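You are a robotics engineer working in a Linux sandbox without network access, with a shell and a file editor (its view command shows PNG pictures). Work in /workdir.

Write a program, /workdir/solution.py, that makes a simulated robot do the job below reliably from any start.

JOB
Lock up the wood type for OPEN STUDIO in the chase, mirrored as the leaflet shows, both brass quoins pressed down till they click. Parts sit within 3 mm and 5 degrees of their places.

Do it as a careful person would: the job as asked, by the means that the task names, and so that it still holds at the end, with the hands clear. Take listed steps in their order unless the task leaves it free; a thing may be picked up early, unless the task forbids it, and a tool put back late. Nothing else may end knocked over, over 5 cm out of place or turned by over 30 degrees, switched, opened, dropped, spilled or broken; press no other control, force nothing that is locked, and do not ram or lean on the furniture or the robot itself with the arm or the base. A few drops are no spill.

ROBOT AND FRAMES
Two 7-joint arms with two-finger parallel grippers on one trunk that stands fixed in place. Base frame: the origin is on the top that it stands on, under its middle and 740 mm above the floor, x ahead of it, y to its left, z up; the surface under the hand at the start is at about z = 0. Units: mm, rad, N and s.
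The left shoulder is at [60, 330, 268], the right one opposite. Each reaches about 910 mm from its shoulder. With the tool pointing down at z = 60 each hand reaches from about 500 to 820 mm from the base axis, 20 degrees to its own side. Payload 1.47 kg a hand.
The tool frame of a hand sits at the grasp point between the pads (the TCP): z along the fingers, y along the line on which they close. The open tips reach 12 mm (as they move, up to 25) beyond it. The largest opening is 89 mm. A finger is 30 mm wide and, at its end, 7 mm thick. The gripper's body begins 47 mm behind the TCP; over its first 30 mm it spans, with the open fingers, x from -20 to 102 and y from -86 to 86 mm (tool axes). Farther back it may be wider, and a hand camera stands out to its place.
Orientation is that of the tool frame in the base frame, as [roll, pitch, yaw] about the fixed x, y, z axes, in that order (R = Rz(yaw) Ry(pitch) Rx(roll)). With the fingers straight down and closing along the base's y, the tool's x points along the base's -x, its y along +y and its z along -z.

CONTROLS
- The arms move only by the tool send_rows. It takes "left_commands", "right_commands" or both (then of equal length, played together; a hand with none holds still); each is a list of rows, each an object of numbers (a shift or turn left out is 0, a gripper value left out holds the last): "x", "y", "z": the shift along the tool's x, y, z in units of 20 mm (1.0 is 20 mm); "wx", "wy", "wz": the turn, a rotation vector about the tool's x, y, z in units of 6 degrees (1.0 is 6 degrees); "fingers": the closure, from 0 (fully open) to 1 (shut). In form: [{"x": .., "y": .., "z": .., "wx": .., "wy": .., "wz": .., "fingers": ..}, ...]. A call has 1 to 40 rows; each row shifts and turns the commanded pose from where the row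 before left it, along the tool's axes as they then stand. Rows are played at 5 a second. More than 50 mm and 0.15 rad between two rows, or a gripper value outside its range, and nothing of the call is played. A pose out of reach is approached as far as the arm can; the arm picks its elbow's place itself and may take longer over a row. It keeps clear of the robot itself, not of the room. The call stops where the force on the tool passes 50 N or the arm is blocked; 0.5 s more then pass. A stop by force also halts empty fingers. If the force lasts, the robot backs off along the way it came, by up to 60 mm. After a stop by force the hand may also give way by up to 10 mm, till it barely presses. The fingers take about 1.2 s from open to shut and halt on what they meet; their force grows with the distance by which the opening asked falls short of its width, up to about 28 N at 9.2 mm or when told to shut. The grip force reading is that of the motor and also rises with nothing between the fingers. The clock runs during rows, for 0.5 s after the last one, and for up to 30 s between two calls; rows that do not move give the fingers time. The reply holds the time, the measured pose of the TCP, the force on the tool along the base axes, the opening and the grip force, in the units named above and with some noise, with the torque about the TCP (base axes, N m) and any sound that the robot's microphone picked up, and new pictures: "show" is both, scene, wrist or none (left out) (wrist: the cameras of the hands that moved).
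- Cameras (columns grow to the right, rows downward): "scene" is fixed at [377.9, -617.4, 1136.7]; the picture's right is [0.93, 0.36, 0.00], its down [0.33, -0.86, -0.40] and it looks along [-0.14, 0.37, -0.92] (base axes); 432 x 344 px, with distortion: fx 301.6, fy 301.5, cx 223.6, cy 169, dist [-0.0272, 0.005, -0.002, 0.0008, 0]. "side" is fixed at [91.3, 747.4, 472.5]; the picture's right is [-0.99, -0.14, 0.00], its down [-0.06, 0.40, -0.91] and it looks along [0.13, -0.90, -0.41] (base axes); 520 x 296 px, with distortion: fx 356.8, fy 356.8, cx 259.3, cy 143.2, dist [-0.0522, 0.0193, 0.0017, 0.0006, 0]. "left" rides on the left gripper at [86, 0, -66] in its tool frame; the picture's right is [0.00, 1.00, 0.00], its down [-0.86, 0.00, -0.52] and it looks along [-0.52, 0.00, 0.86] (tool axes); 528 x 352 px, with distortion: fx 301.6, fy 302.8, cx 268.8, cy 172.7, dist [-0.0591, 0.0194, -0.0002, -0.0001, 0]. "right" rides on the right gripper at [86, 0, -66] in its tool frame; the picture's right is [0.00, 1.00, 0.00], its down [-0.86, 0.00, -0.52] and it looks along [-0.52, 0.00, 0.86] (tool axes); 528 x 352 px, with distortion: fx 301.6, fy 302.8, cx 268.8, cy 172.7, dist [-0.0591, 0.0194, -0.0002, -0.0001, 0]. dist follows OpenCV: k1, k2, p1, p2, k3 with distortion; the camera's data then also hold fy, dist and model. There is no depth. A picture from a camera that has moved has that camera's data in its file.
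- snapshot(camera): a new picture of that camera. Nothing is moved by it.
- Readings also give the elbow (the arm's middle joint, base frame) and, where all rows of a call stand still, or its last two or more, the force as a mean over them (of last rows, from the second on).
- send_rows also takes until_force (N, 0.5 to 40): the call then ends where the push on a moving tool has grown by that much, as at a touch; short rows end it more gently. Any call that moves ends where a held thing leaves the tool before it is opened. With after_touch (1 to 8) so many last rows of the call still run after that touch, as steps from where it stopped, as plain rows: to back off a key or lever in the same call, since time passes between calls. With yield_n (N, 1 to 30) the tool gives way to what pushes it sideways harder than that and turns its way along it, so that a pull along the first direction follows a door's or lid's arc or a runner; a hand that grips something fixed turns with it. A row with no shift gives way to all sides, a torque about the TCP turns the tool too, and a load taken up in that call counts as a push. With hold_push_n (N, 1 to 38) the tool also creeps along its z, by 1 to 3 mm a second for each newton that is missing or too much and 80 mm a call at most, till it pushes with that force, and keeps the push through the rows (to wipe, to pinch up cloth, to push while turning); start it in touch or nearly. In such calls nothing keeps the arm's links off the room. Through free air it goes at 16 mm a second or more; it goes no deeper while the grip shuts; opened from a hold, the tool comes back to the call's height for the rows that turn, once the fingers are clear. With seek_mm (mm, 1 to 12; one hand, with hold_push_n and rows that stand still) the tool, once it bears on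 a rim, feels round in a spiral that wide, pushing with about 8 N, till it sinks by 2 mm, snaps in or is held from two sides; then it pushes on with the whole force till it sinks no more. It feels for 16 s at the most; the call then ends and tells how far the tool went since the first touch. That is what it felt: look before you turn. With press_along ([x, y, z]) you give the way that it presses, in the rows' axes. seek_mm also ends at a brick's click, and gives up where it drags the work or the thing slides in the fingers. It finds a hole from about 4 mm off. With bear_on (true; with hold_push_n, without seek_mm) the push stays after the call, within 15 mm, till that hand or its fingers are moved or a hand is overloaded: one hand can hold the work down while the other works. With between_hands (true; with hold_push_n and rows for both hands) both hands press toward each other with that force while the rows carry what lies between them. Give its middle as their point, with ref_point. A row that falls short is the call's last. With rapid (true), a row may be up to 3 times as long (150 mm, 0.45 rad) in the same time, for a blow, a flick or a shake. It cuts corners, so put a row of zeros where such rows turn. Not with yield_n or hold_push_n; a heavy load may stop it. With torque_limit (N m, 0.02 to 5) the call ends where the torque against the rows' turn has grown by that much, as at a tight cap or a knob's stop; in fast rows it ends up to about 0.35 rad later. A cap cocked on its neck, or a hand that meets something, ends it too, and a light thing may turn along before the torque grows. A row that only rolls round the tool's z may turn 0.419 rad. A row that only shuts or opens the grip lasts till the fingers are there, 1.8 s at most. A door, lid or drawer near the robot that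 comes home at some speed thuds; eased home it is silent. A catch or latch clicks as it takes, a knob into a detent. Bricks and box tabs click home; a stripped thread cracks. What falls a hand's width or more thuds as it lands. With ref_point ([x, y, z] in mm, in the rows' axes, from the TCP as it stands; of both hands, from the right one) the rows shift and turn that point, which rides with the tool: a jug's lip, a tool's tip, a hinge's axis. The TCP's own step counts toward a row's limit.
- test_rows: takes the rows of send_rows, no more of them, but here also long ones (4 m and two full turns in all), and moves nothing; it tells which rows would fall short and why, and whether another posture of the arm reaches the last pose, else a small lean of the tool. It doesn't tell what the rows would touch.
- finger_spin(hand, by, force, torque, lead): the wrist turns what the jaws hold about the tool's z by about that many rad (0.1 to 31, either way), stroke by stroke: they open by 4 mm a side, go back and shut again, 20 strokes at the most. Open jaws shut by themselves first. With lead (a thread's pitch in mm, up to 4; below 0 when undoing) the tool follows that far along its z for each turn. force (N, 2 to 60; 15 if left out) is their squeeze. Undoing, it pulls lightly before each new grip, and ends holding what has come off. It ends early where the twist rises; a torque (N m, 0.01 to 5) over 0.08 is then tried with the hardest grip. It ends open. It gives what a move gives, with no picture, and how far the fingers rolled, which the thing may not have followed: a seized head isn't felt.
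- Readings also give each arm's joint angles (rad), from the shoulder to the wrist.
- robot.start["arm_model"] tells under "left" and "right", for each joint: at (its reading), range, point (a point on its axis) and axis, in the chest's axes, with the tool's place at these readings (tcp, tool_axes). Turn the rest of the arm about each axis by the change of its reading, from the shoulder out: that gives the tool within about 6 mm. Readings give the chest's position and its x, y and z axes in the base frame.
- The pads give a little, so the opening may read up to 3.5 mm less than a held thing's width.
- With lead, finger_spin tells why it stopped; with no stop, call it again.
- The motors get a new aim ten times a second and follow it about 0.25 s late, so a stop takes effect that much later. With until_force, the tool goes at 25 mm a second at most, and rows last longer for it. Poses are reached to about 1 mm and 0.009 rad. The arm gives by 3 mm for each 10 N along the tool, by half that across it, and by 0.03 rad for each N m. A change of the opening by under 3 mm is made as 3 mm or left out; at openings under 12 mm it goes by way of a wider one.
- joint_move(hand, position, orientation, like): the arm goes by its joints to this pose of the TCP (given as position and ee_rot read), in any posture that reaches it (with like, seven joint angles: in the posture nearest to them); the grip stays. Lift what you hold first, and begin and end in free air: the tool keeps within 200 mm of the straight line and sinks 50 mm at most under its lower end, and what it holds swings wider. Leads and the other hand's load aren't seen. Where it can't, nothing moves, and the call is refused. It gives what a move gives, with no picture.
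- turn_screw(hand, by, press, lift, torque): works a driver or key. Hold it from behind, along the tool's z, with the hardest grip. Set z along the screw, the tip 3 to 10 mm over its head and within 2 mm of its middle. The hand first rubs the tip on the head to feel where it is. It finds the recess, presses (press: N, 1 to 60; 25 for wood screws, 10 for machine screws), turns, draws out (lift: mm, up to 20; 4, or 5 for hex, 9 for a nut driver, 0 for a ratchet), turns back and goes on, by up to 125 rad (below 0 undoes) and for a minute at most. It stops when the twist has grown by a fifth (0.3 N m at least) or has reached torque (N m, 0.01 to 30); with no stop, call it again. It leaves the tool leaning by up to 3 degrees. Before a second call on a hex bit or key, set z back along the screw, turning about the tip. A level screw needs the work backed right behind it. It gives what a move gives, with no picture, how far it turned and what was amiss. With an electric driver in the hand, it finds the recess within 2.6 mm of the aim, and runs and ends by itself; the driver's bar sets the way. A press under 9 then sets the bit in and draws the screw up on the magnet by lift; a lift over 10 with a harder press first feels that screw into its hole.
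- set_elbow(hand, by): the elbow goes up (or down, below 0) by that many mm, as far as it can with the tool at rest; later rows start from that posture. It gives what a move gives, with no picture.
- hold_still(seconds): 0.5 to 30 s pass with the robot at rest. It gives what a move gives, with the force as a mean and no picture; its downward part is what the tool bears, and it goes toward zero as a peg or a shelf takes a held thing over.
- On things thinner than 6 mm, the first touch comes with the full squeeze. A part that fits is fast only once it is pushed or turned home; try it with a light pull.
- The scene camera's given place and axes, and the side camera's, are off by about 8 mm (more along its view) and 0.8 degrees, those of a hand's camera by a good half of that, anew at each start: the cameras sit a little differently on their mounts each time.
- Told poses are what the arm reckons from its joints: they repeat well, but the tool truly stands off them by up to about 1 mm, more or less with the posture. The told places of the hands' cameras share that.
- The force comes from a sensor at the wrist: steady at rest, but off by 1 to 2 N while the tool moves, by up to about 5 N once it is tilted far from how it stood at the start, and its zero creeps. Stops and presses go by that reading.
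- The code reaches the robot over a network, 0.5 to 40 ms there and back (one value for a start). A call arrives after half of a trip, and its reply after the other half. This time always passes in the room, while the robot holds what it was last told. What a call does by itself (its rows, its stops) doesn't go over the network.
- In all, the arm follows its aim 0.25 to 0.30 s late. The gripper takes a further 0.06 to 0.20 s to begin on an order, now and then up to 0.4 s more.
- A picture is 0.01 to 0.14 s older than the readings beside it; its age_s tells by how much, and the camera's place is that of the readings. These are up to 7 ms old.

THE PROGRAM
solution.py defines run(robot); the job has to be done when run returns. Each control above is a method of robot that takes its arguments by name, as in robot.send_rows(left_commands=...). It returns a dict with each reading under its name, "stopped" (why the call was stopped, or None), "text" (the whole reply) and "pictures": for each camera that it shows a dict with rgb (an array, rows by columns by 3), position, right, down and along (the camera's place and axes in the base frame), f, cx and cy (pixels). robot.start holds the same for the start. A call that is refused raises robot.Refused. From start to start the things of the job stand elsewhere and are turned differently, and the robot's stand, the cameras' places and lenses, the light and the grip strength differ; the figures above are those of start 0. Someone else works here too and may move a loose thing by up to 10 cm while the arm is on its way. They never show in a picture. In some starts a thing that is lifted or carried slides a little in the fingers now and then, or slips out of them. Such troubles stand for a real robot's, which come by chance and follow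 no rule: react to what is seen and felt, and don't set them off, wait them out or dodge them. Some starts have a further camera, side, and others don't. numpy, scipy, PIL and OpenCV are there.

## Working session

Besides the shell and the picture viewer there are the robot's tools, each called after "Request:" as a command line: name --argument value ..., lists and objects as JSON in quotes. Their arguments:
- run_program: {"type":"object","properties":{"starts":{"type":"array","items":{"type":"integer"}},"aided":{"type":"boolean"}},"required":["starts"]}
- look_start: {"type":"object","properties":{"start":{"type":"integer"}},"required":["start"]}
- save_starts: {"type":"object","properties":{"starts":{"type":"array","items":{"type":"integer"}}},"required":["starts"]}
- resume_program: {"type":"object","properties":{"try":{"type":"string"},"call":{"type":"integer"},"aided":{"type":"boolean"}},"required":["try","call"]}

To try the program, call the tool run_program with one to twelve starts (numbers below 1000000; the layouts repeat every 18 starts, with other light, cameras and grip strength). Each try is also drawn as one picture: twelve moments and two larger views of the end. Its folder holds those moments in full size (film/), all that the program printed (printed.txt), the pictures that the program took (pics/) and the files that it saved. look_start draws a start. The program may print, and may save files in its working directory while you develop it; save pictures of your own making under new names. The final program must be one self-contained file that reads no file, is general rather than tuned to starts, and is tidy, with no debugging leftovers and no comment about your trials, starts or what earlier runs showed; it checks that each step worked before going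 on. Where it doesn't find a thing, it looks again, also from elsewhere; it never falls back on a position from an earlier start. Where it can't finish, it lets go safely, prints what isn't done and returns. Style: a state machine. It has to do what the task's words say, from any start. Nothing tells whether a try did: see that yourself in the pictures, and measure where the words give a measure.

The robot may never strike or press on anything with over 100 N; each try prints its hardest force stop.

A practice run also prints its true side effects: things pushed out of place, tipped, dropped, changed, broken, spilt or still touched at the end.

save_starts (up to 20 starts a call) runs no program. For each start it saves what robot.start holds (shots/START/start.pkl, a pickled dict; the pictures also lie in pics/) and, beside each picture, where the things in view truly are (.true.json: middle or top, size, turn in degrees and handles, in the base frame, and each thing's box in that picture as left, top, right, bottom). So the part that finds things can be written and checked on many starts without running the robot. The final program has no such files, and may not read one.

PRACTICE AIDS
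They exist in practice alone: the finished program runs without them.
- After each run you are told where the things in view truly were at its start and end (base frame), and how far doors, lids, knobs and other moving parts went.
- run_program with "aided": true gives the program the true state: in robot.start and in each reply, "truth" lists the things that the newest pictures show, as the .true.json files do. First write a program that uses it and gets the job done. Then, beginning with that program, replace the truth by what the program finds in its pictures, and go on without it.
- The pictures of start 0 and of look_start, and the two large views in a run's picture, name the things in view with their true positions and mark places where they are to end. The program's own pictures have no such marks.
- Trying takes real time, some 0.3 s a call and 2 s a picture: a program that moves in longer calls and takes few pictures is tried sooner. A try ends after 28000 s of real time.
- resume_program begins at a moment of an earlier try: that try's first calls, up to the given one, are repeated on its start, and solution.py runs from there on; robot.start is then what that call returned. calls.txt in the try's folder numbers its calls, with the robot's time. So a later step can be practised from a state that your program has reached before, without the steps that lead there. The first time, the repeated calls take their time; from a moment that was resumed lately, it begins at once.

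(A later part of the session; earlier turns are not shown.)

```bash
cd /workdir && cat src/h_job.py
```

```text
# ------------------------------------------------------------------------------------ the job

class State(Enum):
    LOCATE, CALIBRATE, CHOOSE, SEARCH, RUMMAGE, APPROACH, PICK, SET_ASIDE, HAND_OVER, SET_IN, PUSH_HOME, \
        INSERT, PRESS, INSPECT, RECOVER, GIVE_UP, FINISH, DONE = range(18)


SNUG = 1.3          # a wider gap is closed by another push
PRESS_FORCE = 36.0  # N
TRIES_PER_PART, PUSHES_PER_PART, PRESSES, SEARCH_LOOKS, MOST_TROUBLES = 14, 7, 3, 60, 60


class Job:
    """The state machine: each state is the method of its name and returns the next state."""

    def __init__(self, robot):
        self.robot = robot
        self.hands = [Hand(robot, 'left'), Hand(robot, 'right')]
        self.bench = Bench(self.hands)
        self.planner = Planner(self.bench, self.hands)
        self.hand = self.hands[0]       # the one at work
        self.slot = self.part = self.grasp = None
        self.calibrated = self.inspected = False
        self.looks = self.bumps = self.troubles = 0
        self.visited = []
        # A fit or a plan with nothing to go on fails with a ValueError or in OpenCV.
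        self.setbacks = (Trouble, robot.Refused, ValueError, cv2.error)

    def run(self):
        state = State.LOCATE
        while state is not State.DONE:
            try:
                state = getattr(self, state.name.lower())()
            except self.setbacks as trouble:
                print(f'{state.name}: {trouble}')
                self.troubles += 1
                if state in (State.GIVE_UP, State.FINISH):
                    state = State(state.value + 1)
                else:
                    state = State.RECOVER if self.troubles < MOST_TROUBLES else State.GIVE_UP

    # -------------------------------------------------------------------------------- moving about

    def rise(self, hand):
        """Lifts the hand and its load straight up out of whatever it is among."""
        points = hand_points(round(hand.width), False)
        if hand.load:
            points = np.r_[points, hand.load.box.corners()]
        lack = TRAVEL_FLOOR + 12 - apply(hand.target, points)[:, 2].min()
        if lack > 3:
            first = moved(hand.target, min(lack, 8) * Z)
            if not hand.follow(line(hand.target, first, 4) + line(first, moved(hand.target, lack * Z), 15)):
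                raise Trouble(f'the {hand.name} hand could not rise: {hand.reply["stopped"]}')

    def travel(self, hand, goal, then=None, opening=OPEN, **options):
        """Takes the hand through free air to the goal, if it can go on from there to the pose `then`."""
        self.rise(hand)
        hand.lift_elbow()
        path = self.planner.route(hand, goal)
        if path is None or not hand.would_reach(path + ([] if then is None else line(goal, then, ROW_SHIFT))):
            self.planner.barred.append((hand, goal if then is None else then))
            raise Trouble(f'the {hand.name} hand finds no way to {np.round(goal[:3, 3])}')
        rest = max('show' in options, int(abs(opening - hand.width) / 14) - len(path) if hand.load is None else 0)
        if not hand.follow(path + [goal] * rest, None if hand.load else opening, **options):
            raise Trouble(f'the {hand.name} hand stopped on its way: {hand.reply["stopped"] or "out of reach"}')

    def unwind(self, hand):
        """Straightens an arm that has wound itself far round at the shoulder, with its empty hand high over all."""
        if abs(hand.joints[2]) > 100 and hand.load is None and self.planner.other(hand).parked:
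            goal = hand.easy_pose(np.clip(heading(hand.pose[:3, 3] - hand.shoulder), -45, 45), 340)
            if self.planner.allowed(hand, goal):
                self.travel(hand, goal)
                hand.straighten()

    def park(self, hand):
        if not hand.parked:
            self.unwind(hand)
            self.travel(hand, hand.easy_pose(68 * hand.side, 200))
            hand.straighten()
            hand.parked = True

    def use(self, hand):
        """Makes this hand the one at work, with the other out of its way."""
        self.park(self.planner.other(hand))
        self.hand = hand
        self.unwind(hand)
        return hand

    def look(self, hand, pose, focus=None):
        self.travel(self.use(hand), pose, show='wrist')
        return self.see(hand, focus)

    def look_at(self, point, focus=None):
        plan = self.planner.viewpoint(point, (140, 200), unlike=[self.hand.pose] * bool(focus))
        if plan:
            self.look(*plan, focus)

    def see(self, hand, focus=None):
        """Takes a picture and learns from it what it can."""
        view = hand.picture()
        if self.calibrated:
            if hand.load:
                self.measure_load(hand, view)
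                view.screens.append(Box(hand.pose @ hand.load.pose, hand.load.box.half + 1))
            self.bench.align(hand, view)
            self.bench.observe(view, focus)
        return view

    def measure_load(self, hand, view):
        """Finds how the held part sits between the fingers."""
        fit = match_held(view, hand.pose, hand.load, [part.body for part in self.bench.parts()])
        hand.load = fit if fit.score > 0.8 * UNLIKE else Part(fit.kind, hand.load.pose)

    def examine(self, slot):
        """Looks at a slot's part from above and tells whether it could be made out."""
        plan = self.planner.viewpoint(slot.part.middle, (120, 160), unlike=[self.hand.pose])
        return plan is not None and self.bench.check_forme(self.look(*plan), slot)

    def holds(self, hand):
        return hand.load is not None and abs(hand.width + 1.5 - hand.load.kind.extent(hand.load.pose)[1]) < 5

    def let_go(self, hand, wider):
        """Opens the jaws and returns the part where it was left."""
        load, hand.load = hand.load, None
        hand.grip(min(OPEN, load.kind.extent(load.pose)[1] + wider))
        return Part(load.kind, hand.pose @ load.pose, SURE, 1.0)

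    def missed(self, tool, how):
        """The trouble of a failed grasp. The part is to be made out anew, and the same grasp not tried for ever."""
        self.part.grain = 2.0
        if self.slot.tries > 2:
            self.planner.barred.append((self.hand, tool))
        if self.part.perched:
            self.bench.drop(self.part)
        return Trouble(f'{how} the {self.part.kind.name}')

    def thwarted(self, how):
        """The trouble of a failed push. The part is looked at again, from all sides if that has not helped."""
        slot = self.slot
        if slot.pushes > 2 and slot.tries < TRIES_PER_PART / 2 and not self.bench.in_place(slot):
            slot.tries += 2
            self.bench.drop(slot.part)
        else:
            self.examine(slot)
        return Trouble(f'{how} the {slot.kind.name}')

    # -------------------------------------------------------------------------------- states

    def locate(self):
        """Finds the chase and the leaflet, from other places if the first pictures don't show them."""
        bench, pictures = self.bench, self.robot.start['pictures']
        views = [hand.view_of(pictures[hand.name]) for hand in self.hands]
        fixed = [View(picture) for name, picture in pictures.items() if name in ('scene', 'side')]
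        elsewhere = [(hand, shift(x, hand.side * y, 340) @ pointing(-hand.side * yaw))
                     for x, y, yaw in ((360, 150, -15), (380, 420, 45), (300, 0, 0)) for hand in self.hands]
        while True:
            bench.chase = find_chase(views + fixed)
            bench.leaflet = None if bench.chase is None else find_leaflet(views, bench.chase)
            if bench.leaflet is not None:
                return State.CALIBRATE
            if not elsewhere:
                return State.GIVE_UP
            for hand in self.hands:
                hand.move(moved(hand.target, max(0, 340 - hand.target[2, 3]) * Z))
            views.append(self.look(*elsewhere.pop(0)))
            fixed = [View(self.robot.snapshot(camera='scene')['pictures']['scene'])]

    def circle_chase(self, hand):
        """Shots of the chase from several sides.

        They are aimed at its two ends in turn, which tells a roll of the camera from a turn of the chase.
        """
        bench, views, tools = self.bench, [], []
        self.use(hand).straighten()
        while len(views) < 8:
            point = apply(bench.chase, CHASE_MIDDLE + (-1) ** len(views) * 45 * X)
            plan = self.planner.viewpoint(point, (180, 150), [hand], tools)
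            if plan is None:
                break
            views.append(self.look(*plan))
            tools.append(hand.told)
            guess = find_chase(views) if len(views) > 3 else None
            if guess is not None:
                sightings = [sight_chase(view, guess) for view in views]
                if sum(map(bool, sightings)) > 3:
                    return [(self.hands.index(hand), *shot) for shot in zip(views, tools, sightings)]
        raise Trouble(f'the {hand.name} camera does not make out the chase')

    def calibrate(self):
        """Learns where each hand's camera truly sits by looking at the chase."""
        bench, hands = self.bench, self.hands
        middle = apply(bench.chase, CHASE_MIDDLE)
        far, near = sorted(hands, key=lambda hand: -np.linalg.norm(hand.shoulder - middle))
        self.park(near)
        shots = self.circle_chase(far) + self.circle_chase(near)
        bench.chase, mounts, offsets = calibrate([shot for shot in shots if shot[-1]], bench.chase)
        if np.abs(offsets).max() > 2 + self.troubles:
            raise Trouble('the hands disagree on where the chase is')
        for hand, mount, offset in zip(hands, mounts, offsets):
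            hand.mount, hand.offset = mount, offset
        views = [Hand(self.robot, hand.name).view_of(self.robot.start['pictures'][hand.name]) for hand in hands]
        for view, mount in zip(views, mounts):
            view.pose = view.pose @ inverse(CAMERA) @ mount
        for index, view, tool, _ in shots:
            view.pose = moved(tool, offsets[index]) @ mounts[index]
            views.append(view)
        bench.leaflet = fit_pose(views, SHEET_EDGES, bench.leaflet, FLAT, (8, 5, 3, 2))[0]
        for view in views:
            bench.observe(view)
        self.calibrated = True
        return State.CHOOSE

    def choose(self):
        """Takes up the first step of the leaflet that is not yet done."""
        bench = self.bench
        if bench.mishaps:
            return State.RUMMAGE
        for slot in bench.slots:
            self.slot = slot
            found = [part for part in bench.loose if part.kind is slot.kind]
            for part in found:
                if slot.part is None and bench.within_a_push(slot, part):
                    bench.fill(slot, part)
            if slot.part is None:
                if slot.is_quoin and not self.inspected:
                    return State.INSPECT
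                if not found:
                    return State.SEARCH
                self.part = min(found, key=lambda part: (not bench.on_stone(part.middle),
                                                         distance(part.pose, self.hand.pose)))
                slot.tries, self.looks, self.visited = slot.tries + 1, 0, []
                return State.APPROACH if slot.tries <= TRIES_PER_PART else State.GIVE_UP
            if slot.is_quoin and not slot.locked and slot.pushes < PRESSES:
                return State.PRESS
            if not slot.is_quoin and self.way_home(slot) is not None:
                return State.PUSH_HOME
        return State.FINISH if self.inspected else State.INSPECT

    def search(self):
        """Takes one more look for a part: at others that may be it, at what was not made out, at unseen table."""
        bench, kind = self.bench, self.slot.kind
        self.looks += 1
        if self.looks > SEARCH_LOOKS:
            return State.GIVE_UP

        def nearest_new(points):
            points = [point for point in points if all(np.linalg.norm(point - old) > 30 for old in self.visited)]
            return min(points, key=lambda point: np.linalg.norm(point - self.hand.pose[:3, 3]), default=None)

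        alike = [part for part in bench.loose if part.kind.stuff == kind.stuff]
        survey = self.planner.survey_view()
        point = nearest_new([part.middle for part in bench.loose if bench.surplus(part.kind) > 0])
        if point is None and (self.looks % 3 == 0 or not survey):
            point = nearest_new(bench.leads + [part.middle for part in alike if not part.whole])
        if point is None and not survey:
            point = nearest_new([part.middle for part in bench.loose])
        if point is not None:
            self.visited.append(point)
            focus = next((part for part in bench.loose if part.box.gap(point) < 0), None)
            if focus is None and kind in bench.fallen:
                bench.mishaps.append((kind, point))
            else:
                self.look_at(point, focus)
        elif survey:
            hand, pose, cells = survey
            bench.curiosity[cells] *= 0.2
            self.look(hand, pose)
        else:
            bench.seen[:], bench.curiosity[:], self.visited = False, 1, []
            bench.fallen.add(kind)
        return State.CHOOSE

    def rummage(self):
        """Looks from up to three sides at a place where a part may have fallen."""
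        bench, views, poses = self.bench, [], []
        kind, point = bench.mishaps.pop()

        def unsure():
            return bench.surplus(kind) < 0 or bench.in_chase(kind)

        while unsure() and len(views) < 3:
            plan = self.planner.viewpoint(point, (140, 200), unlike=poses)
            if plan is None:
                break
            views.append(self.look(*plan))
            poses.append(self.hand.pose)
            bench.check_forme(views[-1], next((slot for slot in bench.slots[::-1] if slot.part), None))
            if bench.surplus(kind) >= 0 and bench.in_chase(kind):
                point = bench.in_chase(kind)[-1].middle
        if unsure() and len(views) > 1:
            bench.rummage(views, kind, point)
        return State.CHOOSE

    def approach(self):
        """Hovers over the part, or over one that is in its way, and looks whether it still lies as last seen."""
        self.grasp = self.planner.grasp(self.slot, self.part)
        if self.grasp is None:
            hindrance = self.slot.tries > 1 and self.planner.hindrance(self.part)
            if not hindrance:
                if self.part.perched:
                    self.bench.drop(self.part)
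                else:
                    self.look_at(self.part.middle, self.part)
                raise Trouble(f'no way to take the {self.slot.kind.name}')
            self.part, self.slot, self.grasp = hindrance
        part, grasp = self.part, self.grasp
        before, tool = part.pose, part.pose @ grasp.pose
        hand = self.use(grasp.hand)
        self.travel(hand, moved(tool, LOOK_HEIGHT * Z), tool, show='wrist')
        self.see(hand, focus=part)
        if part not in self.bench.loose or part.kind is not self.slot.kind:
            return State.CHOOSE
        part.pose = part.kind.nearest_alike(part.pose, before)
        if distance(part.pose, before) > 10 or angle_between(part.pose, before) > 10 \
                or self.planner.judge_grasp(grasp, part) is None:
            if self.slot.tries > 4:
                self.planner.barred.append((hand, tool))
            return State.CHOOSE
        return State.PICK

    def pick(self):
        hand, part, grasp = self.hand, self.part, self.grasp
        tool = part.pose @ grasp.pose
        above = moved(tool, max(25.0, part.kind.extent(levelled(part.pose))[2]) * part.up)
        if not hand.follow(line(hand.target, above, 20) + [above] * 2, grasp.opening) \
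                or hand.feel(tool, -part.up, 6) > 2:
            raise self.missed(tool, 'the fingers met something above')
        hand.grip(0)
        hand.load = Part(part.kind, inverse(grasp.pose))
        if not self.holds(hand):
            hand.load = None
            hand.grip(grasp.opening)
            raise self.missed(tool, 'the jaws did not close on')
        self.bench.loose.remove(part)
        self.bumps = 0
        self.rise(hand)
        if grasp.to_hand_over:
            return State.HAND_OVER
        if grasp.rest is not None:
            return State.SET_ASIDE
        return State.INSERT if self.slot.is_quoin else State.SET_IN

    def set_aside(self):
        """Leaves the held part on a free patch of table, turned over if the grasp was chosen for that."""
        hand, planner = self.hand, self.planner
        kind, present = hand.load.kind, levelled(hand.pose @ hand.load.pose)
        wanted = [] if self.grasp.rest is None else [[self.grasp.rest]]
        for slot, rests in itertools.product((self.slot, None), wanted + [[present], kind.rests]):
            goal = planner.spot(hand, hand.load, rests, hand.pose, slot)
            if goal is not None:
                break
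        else:
            raise Trouble(f'no room to put the {kind.name} down')
        tool = goal @ inverse(hand.load.pose)
        self.travel(hand, moved(tool, (TRAVEL_FLOOR + 14) * Z), tool, show='wrist')
        self.see(hand)
        tool = goal @ inverse(hand.load.pose)
        if planner.room(hand, tool, hand.width) < -1.5 or \
                clearance(kind.box.placed(goal).surface(6), self.bench.obstacles()[1:]) < 8:
            raise Trouble(f'the {kind.name} cannot go down there')
        hand.move(moved(tool, 26 * Z), 15)
        if hand.feel(tool, -Z, 3.5, beyond=1.5, slow=4) > 4 and self.bumps < 2 or not self.holds(hand):
            self.bumps += 1
            self.planner.barred.append((hand, tool))
            raise Trouble(f'the {kind.name} met something on its way down')
        part = self.let_go(hand, 14)
        part.pose = shift(*part.middle[:2], goal[2, 3]) @ frame(goal[:3, :3])
        self.bench.loose.append(part)
        self.bench.fallen.add(kind)
        self.rise(hand)
        return State.CHOOSE

    def hand_over(self):
        """Stands the reglet on edge by passing it to the other hand, each hand leaning half of the way."""
        giver, planner = self.hand, self.planner
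        taker = planner.other(giver)
        plan = planner.meeting(giver)
        if plan is None:
            raise Trouble('the hands find no place to meet')
        pose, grasp = plan
        give = pose @ inverse(giver.load.pose)
        self.travel(giver, give, show='wrist')
        self.see(giver)
        pose = giver.pose @ giver.load.pose
        try:
            self.travel(taker, pose @ grasp.pose @ shift(z=-60), pose @ grasp.pose, show='wrist')
        except Trouble:
            planner.barred.append((giver, give))
            raise
        fit = match([taker.picture()], REGLET, pose, np.array([3, 3, 3, 0.02, 0.02, 0.02]), (6, 4, 3, 2, 1.5, 1),
                    planner.body_of(giver, giver.pose, giver.width + 2))
        giver.read(taker.reply)
        if fit.score < UNLIKE or not self.holds(giver):
            raise Trouble('the reglet is not where the other hand should hold it')
        tool = fit.pose @ grasp.pose
        taker.move(tool @ shift(z=-25), 8, opening=grasp.width + 24)
        if taker.feel(tool, tool[:3, 2], 6) > 2.5:
            raise Trouble('the hands touched as they met')
        taker.grip(0)
        taker.load = Part(REGLET, inverse(grasp.pose))
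        if not self.holds(taker):
            taker.load = None
            taker.grip(grasp.width + 24)
            raise Trouble('the reglet was not taken over')
        self.let_go(giver, 24)
        self.hand, self.grasp = taker, grasp
        giver.move(giver.target @ shift(z=-70), 20)
        self.use(taker)
        return State.SET_IN

    def set_in(self):
        """Lets the held part go near its slot, slid up against its neighbour."""
        hand, slot, bench = self.hand, self.slot, self.bench
        goal = self.planner.set_down(hand, slot)
        if goal is not None:
            tool = goal @ inverse(hand.load.pose)
            self.travel(hand, moved(tool, (bench.place_of(slot)[2, 3] + 38 - goal[2, 3]) * Z), tool, show='wrist')
            bench.check_forme(self.see(hand))
            goal = self.planner.set_down(hand, slot)
        if goal is None or slot.tries > TRIES_PER_PART or (hand.load.score < UNLIKE and slot.tries < 3):
            raise Trouble(f'the {slot.kind.name} cannot go in as it is held')
        tool = goal @ inverse(hand.load.pose)
        if distance(tool, hand.pose) > 55:
            slot.tries += 1
            return State.SET_IN
        hand.move(moved(tool, (bench.place_of(slot)[2, 3] + 27 - goal[2, 3]) * Z), 10)
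        if hand.feel(tool, -Z, 5, slow=3, step=1) > 2.5 or not self.holds(hand):
            raise Trouble(f'the {slot.kind.name} met something on its way down')
        along, lowered, snug = bench.outward(slot.along), hand.target, False
        if slot.kind.stuff == 'wood':
            way = (bench.place_of(slot) - goal)[:3, 3] @ along
            hand.feel(moved(lowered, way * along), along, 2.5, beyond=4, slow=way + 4)
            snug = bool(hand.reply['stopped'])
            if not snug:
                # Its far end may have passed over the chase's wall.
                hand.move(lowered, 2)
        part = self.let_go(hand, RELEASE)
        part.pose = shift(*part.middle[:2], bench.place_of(slot)[2, 3]) @ frame(goal[:3, :3])
        bench.fill(slot, part)
        if snug:
            slot.owed = (slot.toward,)
            hand.follow([moved(hand.target, -2.5 * along)] * 2)
        return State.PUSH_HOME

    def way_home(self, slot):
        """The direction (chase axes) in which the slot's part has yet to be pushed, or None."""
        offset, angle = self.bench.error(slot)
        ways = [way for way in (slot.toward, slot.along) if -offset @ way > SNUG + 0.2 * slot.pushes]
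        ways = [*slot.owed, *ways] + ([slot.toward] if angle > 2.5 else [])
        return ways[0] if ways and slot.pushes < PUSHES_PER_PART else None

    def push_home(self):
        """Pushes the part with one fingertip till it bears on its neighbour, and looks how it stands."""
        slot, bench = self.slot, self.bench
        inward = self.way_home(slot)
        way, travel = bench.outward(inward), max(0.0, -bench.error(slot)[0] @ inward)
        slot.pushes, self.inspected = slot.pushes + 1, False
        pushed = slot.part
        for later in bench.slots[bench.slots.index(slot) + 1:]:
            behind = pushed.middle - way * (abs(way @ pushed.kind.extent(pushed.pose)) / 2 + 6)
            if later.part and later.part.box.gap(behind) < 1:
                pushed = later.part
        plan = self.planner.rake(pushed, way, travel)
        if plan is None:
            slot.owed = slot.owed[1:]
            raise self.thwarted('no room for a finger behind')
        hand, opening, tool = plan
        top = TRAVEL_FLOOR + 12 - apply(tool, hand_points(round(opening), False))[:, 2].min()
        self.travel(self.use(hand), moved(tool, top * Z), tool, opening)
        hand.move(moved(tool, (top - 11) * Z), 6)
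        if hand.feel(tool, -Z, 5) > 2:
            pushed.pose = moved(pushed.pose, -2 * way)
            raise self.thwarted('the finger met something behind')
        stroke = RAKE_GAP + travel
        short = hand.feel(moved(tool, stroke * way), way, 4, beyond=4.5, slow=9, step=0.6)
        felt_home = -4 < short < 1.5 and not slot.kind.glyph
        pushed.pose = moved(pushed.pose, np.clip(travel - short, 0, travel) * way)
        if felt_home or slot.kind.glyph or slot.pushes > 3:
            slot.owed = slot.owed[1:]
        clear = moved(hand.target, Z - min(6, stroke - short) * way)
        lifted = moved(clear, 25 * Z)
        end = moved(lifted, 75 * Z + (slot.part.middle - lifted[:3, 3]) * (1, 1, 0))
        hand.follow(line(hand.target, clear, 2.5) + [clear] + line(clear, lifted, 13))
        self.rise(hand)
        hand.follow(line(hand.target, end, 25) + [end] * 3, OPEN, show='wrist')
        if not (bench.check_forme(self.see(hand), slot) or felt_home or self.examine(slot) or self.examine(slot)):
            bench.drop(slot.part)
            raise Trouble(f'the {slot.kind.name} does not stand where it was pushed')
        return State.CHOOSE

    def insert(self):
        """Lowers the quoin between its lugs, trying a little to either side where it catches."""
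        hand, slot, bench = self.hand, self.slot, self.bench
        place = slot.kind.nearest_alike(bench.place_of(slot), self.grasp_goal())
        tool = place @ inverse(hand.load.pose)
        self.travel(hand, moved(tool, 38 * Z), moved(tool, 5 * Z), show='wrist')
        self.see(hand)
        tool = place @ inverse(hand.load.pose)
        tips = apply(tool, hand_points(round(hand.width), True))[:, 2].min() - STONE_HEIGHT
        lift = max(1.0, LONG_BAR.size[2] + 1.5 - tips)
        if lift > 10 or tool[2, 2] > -0.97 or hand.load.score < UNLIKE and slot.tries < 4:
            raise Trouble(f'the {slot.kind.name} cannot go in as it is held')
        for along, toward in itertools.product((0, 1, -1, 2, -2), (0, -1.3)):
            there = moved(tool, bench.outward(along * slot.along + toward * slot.toward))
            hand.move(moved(there, 21 * Z), 8)
            depth = lift + hand.feel(moved(there, lift * Z), -Z, 4, slow=21, step=0.8)
            if not self.holds(hand):
                raise Trouble(f'the {slot.kind.name} left the fingers')
            if depth < WALL_HEIGHT - 3:
                bench.fill(slot, self.let_go(hand, RELEASE))
                self.rise(hand)
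                return State.PRESS
            hand.move(moved(hand.target, (21 - depth) * Z), 5)
        bar = bench.slots[bench.slots.index(slot) - 2]
        bar.owed, bar.pushes = (bar.toward,), 0
        raise Trouble(f'the {slot.kind.name} does not go between its lugs')

    def grasp_goal(self):
        """Of the two ways round that the held part fits its slot, the easier one for the arm."""
        hand, place = self.hand, self.bench.place_of(self.slot)
        options = [place @ same for same in self.slot.kind.alike]
        return options[int(np.argmin(self.planner.effort(hand, [pose @ inverse(hand.load.pose) for pose in options])))]

    def press(self):
        """Presses the quoin down with the shut fingertips till it clicks."""
        hand, slot, bench = self.hand, self.slot, self.bench
        place, toward = bench.place_of(slot), bench.outward(slot.toward)
        tools = [tool_at(place[:3, 3] + slot.kind.size[2] / 2 * Z, side * toward, -Z, 2) for side in (1, -1)]
        tool = tools[int(np.argmin(self.planner.effort(hand, tools)))]
        slot.pushes, self.inspected = slot.pushes + 1, False
        if distance(hand.target, tool) > 45:
            self.travel(hand, moved(tool, 25 * Z), tool)
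        hand.grip(0)
        hand.move(moved(tool, 16 * Z), 6)
        hand.follow(line(hand.target, moved(tool, -17 * Z), 0.9), until_force=PRESS_FORCE)
        proud, slot.locked = (hand.pose - tool)[2, 3], 'snap' in hand.reply.get('heard', '')
        hand.move(moved(tool, 30 * Z), 10)
        slot.locked |= 'snap' in hand.reply.get('heard', '')
        slot.part.pose = moved(slot.kind.nearest_alike(place, slot.part.pose), (not slot.locked) * proud * Z)
        if proud > 3 and not slot.locked and slot.pushes > 1:
            bench.loose.append(slot.part)
            slot.part = None
            raise Trouble(f'the {slot.kind.name} does not go down')
        return State.CHOOSE

    def inspect(self):
        """Looks the whole forme over."""
        plan = self.planner.viewpoint(apply(self.bench.chase, CHASE_MIDDLE), (150, 190))
        self.inspected = True
        if plan:
            self.bench.check_forme(self.look(*plan))
        return State.CHOOSE

    def recover(self):
        """Gets the hands clear after a mishap and takes note of a part that has left them."""
        for hand in self.hands:
            hand.follow([hand.target])
            if hand.load and not self.holds(hand):
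                self.bench.drop(Part(hand.load.kind, hand.pose @ hand.load.pose))
                hand.load = None
                hand.follow([moved(hand.target, 30 * Z)])
        holder = next((hand for hand in self.hands if hand.load), None)
        for hand in self.hands:
            if holder and hand is not holder and not hand.parked:
                hand.move(hand.target @ shift(z=-50), 20)
            self.rise(hand)
        if not self.calibrated:
            return State.LOCATE if self.bench.leaflet is None else State.CALIBRATE
        if holder:
            self.use(holder)
            self.grasp.rest = None
            return State.SET_ASIDE
        return State.CHOOSE

    def give_up(self):
        """Puts down whatever is held: on a free patch of table, or else straight below."""
        for hand in self.hands:
            try:
                if hand.load:
                    self.hand = hand
                    self.set_aside()
            except self.setbacks:
                if hand.load:
                    hand.feel(moved(hand.target, -hand.target[2, 3] * Z), -Z, 4)
                    self.let_go(hand, 14)
                self.rise(hand)
        return State.FINISH

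    def finish(self):
        for slot in self.bench.slots:
            if slot.part is None:
                print(f'not done: the {slot.kind.name} is not in the chase')
                continue
            if not self.bench.in_place(slot):
                offset, angle = self.bench.error(slot)
                print(f'not done: the {slot.kind.name} is {np.linalg.norm(offset):.1f} mm and {angle:.0f} degrees off')
            if slot.is_quoin and not slot.locked:
                print(f'not done: the {slot.kind.name} has not clicked')
        self.park(self.hand)
        return State.DONE


def run(robot):
    Job(robot).run()
```

Request:
run_program --starts '[68,69,70]'

```text
start 68: the program ran to its end; ended at 1034 s after 538 calls; force stops 0; side effects: none; picture: runs/035_start68/film.png
truly, at the start (base frame, mm): star block middle [242.0, 423.0, 12.0], turned 146.0 degrees; letter o block middle [197.0, -211.0, 12.0], turned 2.0 degrees; letter p block middle [202.0, 186.0, 12.0], turned 111.0 degrees; letter e block middle [106.0, -191.0, 12.0], turned -49.0 degrees; letter n block middle [181.0, 250.0, 12.0], turned 88.0 degrees; star block middle [400.0, -83.0, 12.0], turned 73.0 degrees; letter s block middle [518.0, -39.0, 12.0], turned -68.0 degrees; letter t block middle [157.0, 545.0, 12.0], turned 92.0 degrees; letter u block middle [531.0, -111.0, 12.0], turned 39.0 degrees; letter d block middle [405.0, 529.0, 12.0], turned 47.0 degrees; letter i block middle [258.0, -292.0, 12.0], turned -85.0 degrees; letter o block middle [381.0, 446.0, 12.0], turned 37.0 degrees; thin reglet middle [522.0, 293.0, 6.0], turned -103.0 degrees; long spacing bar middle [512.0, -220.0, 9.0], turned -149.0 degrees; short spacing bar middle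 [570.0, 444.0, 9.0], turned -49.0 degrees; short quoin middle [168.0, -101.0, 8.0], turned -45.0 degrees
truly, at the end (base frame, mm): star block middle [419.0, 180.0, 32.0], turned 90.0 degrees; letter o block middle [419.0, 70.0, 32.0], turned 90.0 degrees; letter p block middle [419.0, 99.0, 32.0], turned -90.0 degrees; letter e block middle [419.0, 125.0, 32.0], turned -90.0 degrees; letter n block middle [419.0, 153.0, 32.0], turned 90.0 degrees; star block middle [419.0, 44.0, 32.0], turned 90.0 degrees; letter s block middle [357.0, 48.0, 32.0], turned -90.0 degrees; letter t block middle [357.0, 75.0, 32.0], turned -90.0 degrees; letter u block middle [357.0, 103.0, 32.0], turned -90.0 degrees; letter d block middle [357.0, 133.0, 32.0], turned -90.0 degrees; letter i block middle [357.0, 154.0, 32.0], turned -90.0 degrees; letter o block middle [357.0, 176.0, 32.0], turned -90.0 degrees; thin reglet middle [388.0, 112.0, 29.0], turned 90.0 degrees; long spacing bar middle [323.0, 112.0, 29.0], turned -90.0 degrees; short spacing bar middle [387.0, 200.0, 29.0], turned 0.0 degrees; short quoin middle [388.0, 218.0, 31.0], turned -90.0 degrees
PICK: the fingers met something above the P
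APPROACH: the right hand finds no way to [185. 250. 132.]
END calls 538 pics 80 clock 1034 wall 698 cpu 81 troubles 2

start 69: the program ran to its end; ended at 968 s after 508 calls; force stops 0; side effects: none; picture: runs/035_start69/film.png
truly, at the start (base frame, mm): star block middle [204.0, 66.0, 12.0], turned 37.0 degrees; letter o block middle [200.0, -257.0, 12.0], turned 136.0 degrees; letter p block middle [553.0, 83.0, 12.0], turned 147.0 degrees; letter e block middle [514.0, -211.0, 12.0], turned 134.0 degrees; letter n block middle [118.0, 127.0, 12.0], turned -62.0 degrees; star block middle [296.0, -464.0, 12.0], turned -157.0 degrees; letter s block middle [529.0, -107.0, 12.0], turned -155.0 degrees; letter t block middle [483.0, 391.0, 12.0], turned 153.0 degrees; letter u block middle [481.0, -300.0, 12.0], turned -106.0 degrees; letter d block middle [468.0, 317.0, 12.0], turned 165.0 degrees; letter i block middle [305.0, -162.0, 12.0], turned 147.0 degrees; letter o block middle [298.0, 254.0, 12.0], turned -64.0 degrees; thin reglet middle [549.0, 283.0, 6.0], turned -81.0 degrees; long spacing bar middle [180.0, -135.0, 9.0], turned -57.0 degrees; short spacing bar middle [214.0, 333.0, 9.0], turned -89.0 degrees; short quoin middle [266.0, -266.0, 8.0], turned 103.0 degrees
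truly, at the end (base frame, mm): star block middle [419.0, -56.0, 32.0], turned 90.0 degrees; letter o block middle [357.0, 76.0, 32.0], turned 90.0 degrees; letter p block middle [419.0, -1.0, 32.0], turned -90.0 degrees; letter e block middle [419.0, 25.0, 32.0], turned -90.0 degrees; letter n block middle [419.0, 53.0, 32.0], turned -90.0 degrees; star block middle [419.0, 80.0, 32.0], turned -90.0 degrees; letter s block middle [357.0, -52.0, 32.0], turned -90.0 degrees; letter t block middle [357.0, -25.0, 32.0], turned -90.0 degrees; letter u block middle [357.0, 3.0, 32.0], turned -90.0 degrees; letter d block middle [357.0, 33.0, 32.0], turned -90.0 degrees; letter i block middle [357.0, 54.0, 32.0], turned 90.0 degrees; letter o block middle [419.0, -30.0, 32.0], turned -90.0 degrees; thin reglet middle [388.0, 12.0, 29.0], turned 90.0 degrees; long spacing bar middle [323.0, 12.0, 29.0], turned -90.0 degrees; short spacing bar middle [387.0, 100.0, 29.0], turned 180.0 degrees; short quoin middle [388.0, 118.0, 31.0], turned 90.0 degrees
PICK: the jaws did not close on the I
END calls 508 pics 77 clock 968 wall 651 cpu 83 troubles 1

start 70: the program ran to its end; ended at 1107 s after 578 calls; force stops 0; side effects: none; picture: runs/035_start70/film.png
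truly, at the start (base frame, mm): star block middle [528.0, 469.0, 12.0], turned 72.0 degrees; letter o block middle [115.0, -75.0, 12.0], turned -172.0 degrees; letter p block middle [240.0, 601.0, 12.0], turned 144.0 degrees; letter e block middle [548.0, -10.0, 12.0], turned -116.0 degrees; letter n block middle [326.0, 674.0, 12.0], turned -174.0 degrees; star block middle [190.0, 290.0, 12.0], turned 3.0 degrees; letter s block middle [539.0, 250.0, 12.0], turned 44.0 degrees; letter t block middle [247.0, 12.0, 12.0], turned -11.0 degrees; letter u block middle [298.0, -193.0, 12.0], turned -121.0 degrees; letter d block middle [362.0, 433.0, 12.0], turned 56.0 degrees; letter i block middle [409.0, -62.0, 12.0], turned -150.0 degrees; letter o block middle [190.0, 391.0, 12.0], turned -148.0 degrees; thin reglet middle [471.0, 629.0, 6.0], turned 131.0 degrees; long spacing bar middle [438.0, -161.0, 9.0], turned 35.0 degrees; short spacing bar middle [297.0, 516.0, 9.0], turned 87.0 degrees; short quoin middle [331.0, 11.0, 8.0], turned 63.0 degrees
truly, at the end (base frame, mm): star block middle [419.0, 280.0, 32.0], turned 90.0 degrees; letter o block middle [357.0, 276.0, 32.0], turned -90.0 degrees; letter p block middle [419.0, 199.0, 32.0], turned -90.0 degrees; letter e block middle [419.0, 225.0, 32.0], turned -90.0 degrees; letter n block middle [419.0, 253.0, 32.0], turned 90.0 degrees; star block middle [419.0, 144.0, 32.0], turned -90.0 degrees; letter s block middle [357.0, 148.0, 32.0], turned 90.0 degrees; letter t block middle [357.0, 175.0, 32.0], turned -90.0 degrees; letter u block middle [357.0, 203.0, 32.0], turned -90.0 degrees; letter d block middle [357.0, 233.0, 32.0], turned -90.0 degrees; letter i block middle [357.0, 254.0, 32.0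], turned -90.0 degrees; letter o block middle [419.0, 170.0, 32.0], turned 90.0 degrees; thin reglet middle [388.0, 212.0, 29.0], turned 90.0 degrees; long spacing bar middle [323.0, 212.0, 29.0], turned 90.0 degrees; short spacing bar middle [387.0, 300.0, 29.0], turned 0.0 degrees; short quoin middle [388.0, 318.0, 31.0], turned 90.0 degrees
SET_IN: the reglet met something on its way down
SET_ASIDE: the right hand finds no way to [169. 205.  92.]
PICK: the left hand could not rise: stopped in row 6 (left hand): the held thing left the tool; the commanded pose is now the measured one
END calls 578 pics 86 clock 1107 wall 763 cpu 92 troubles 3
```

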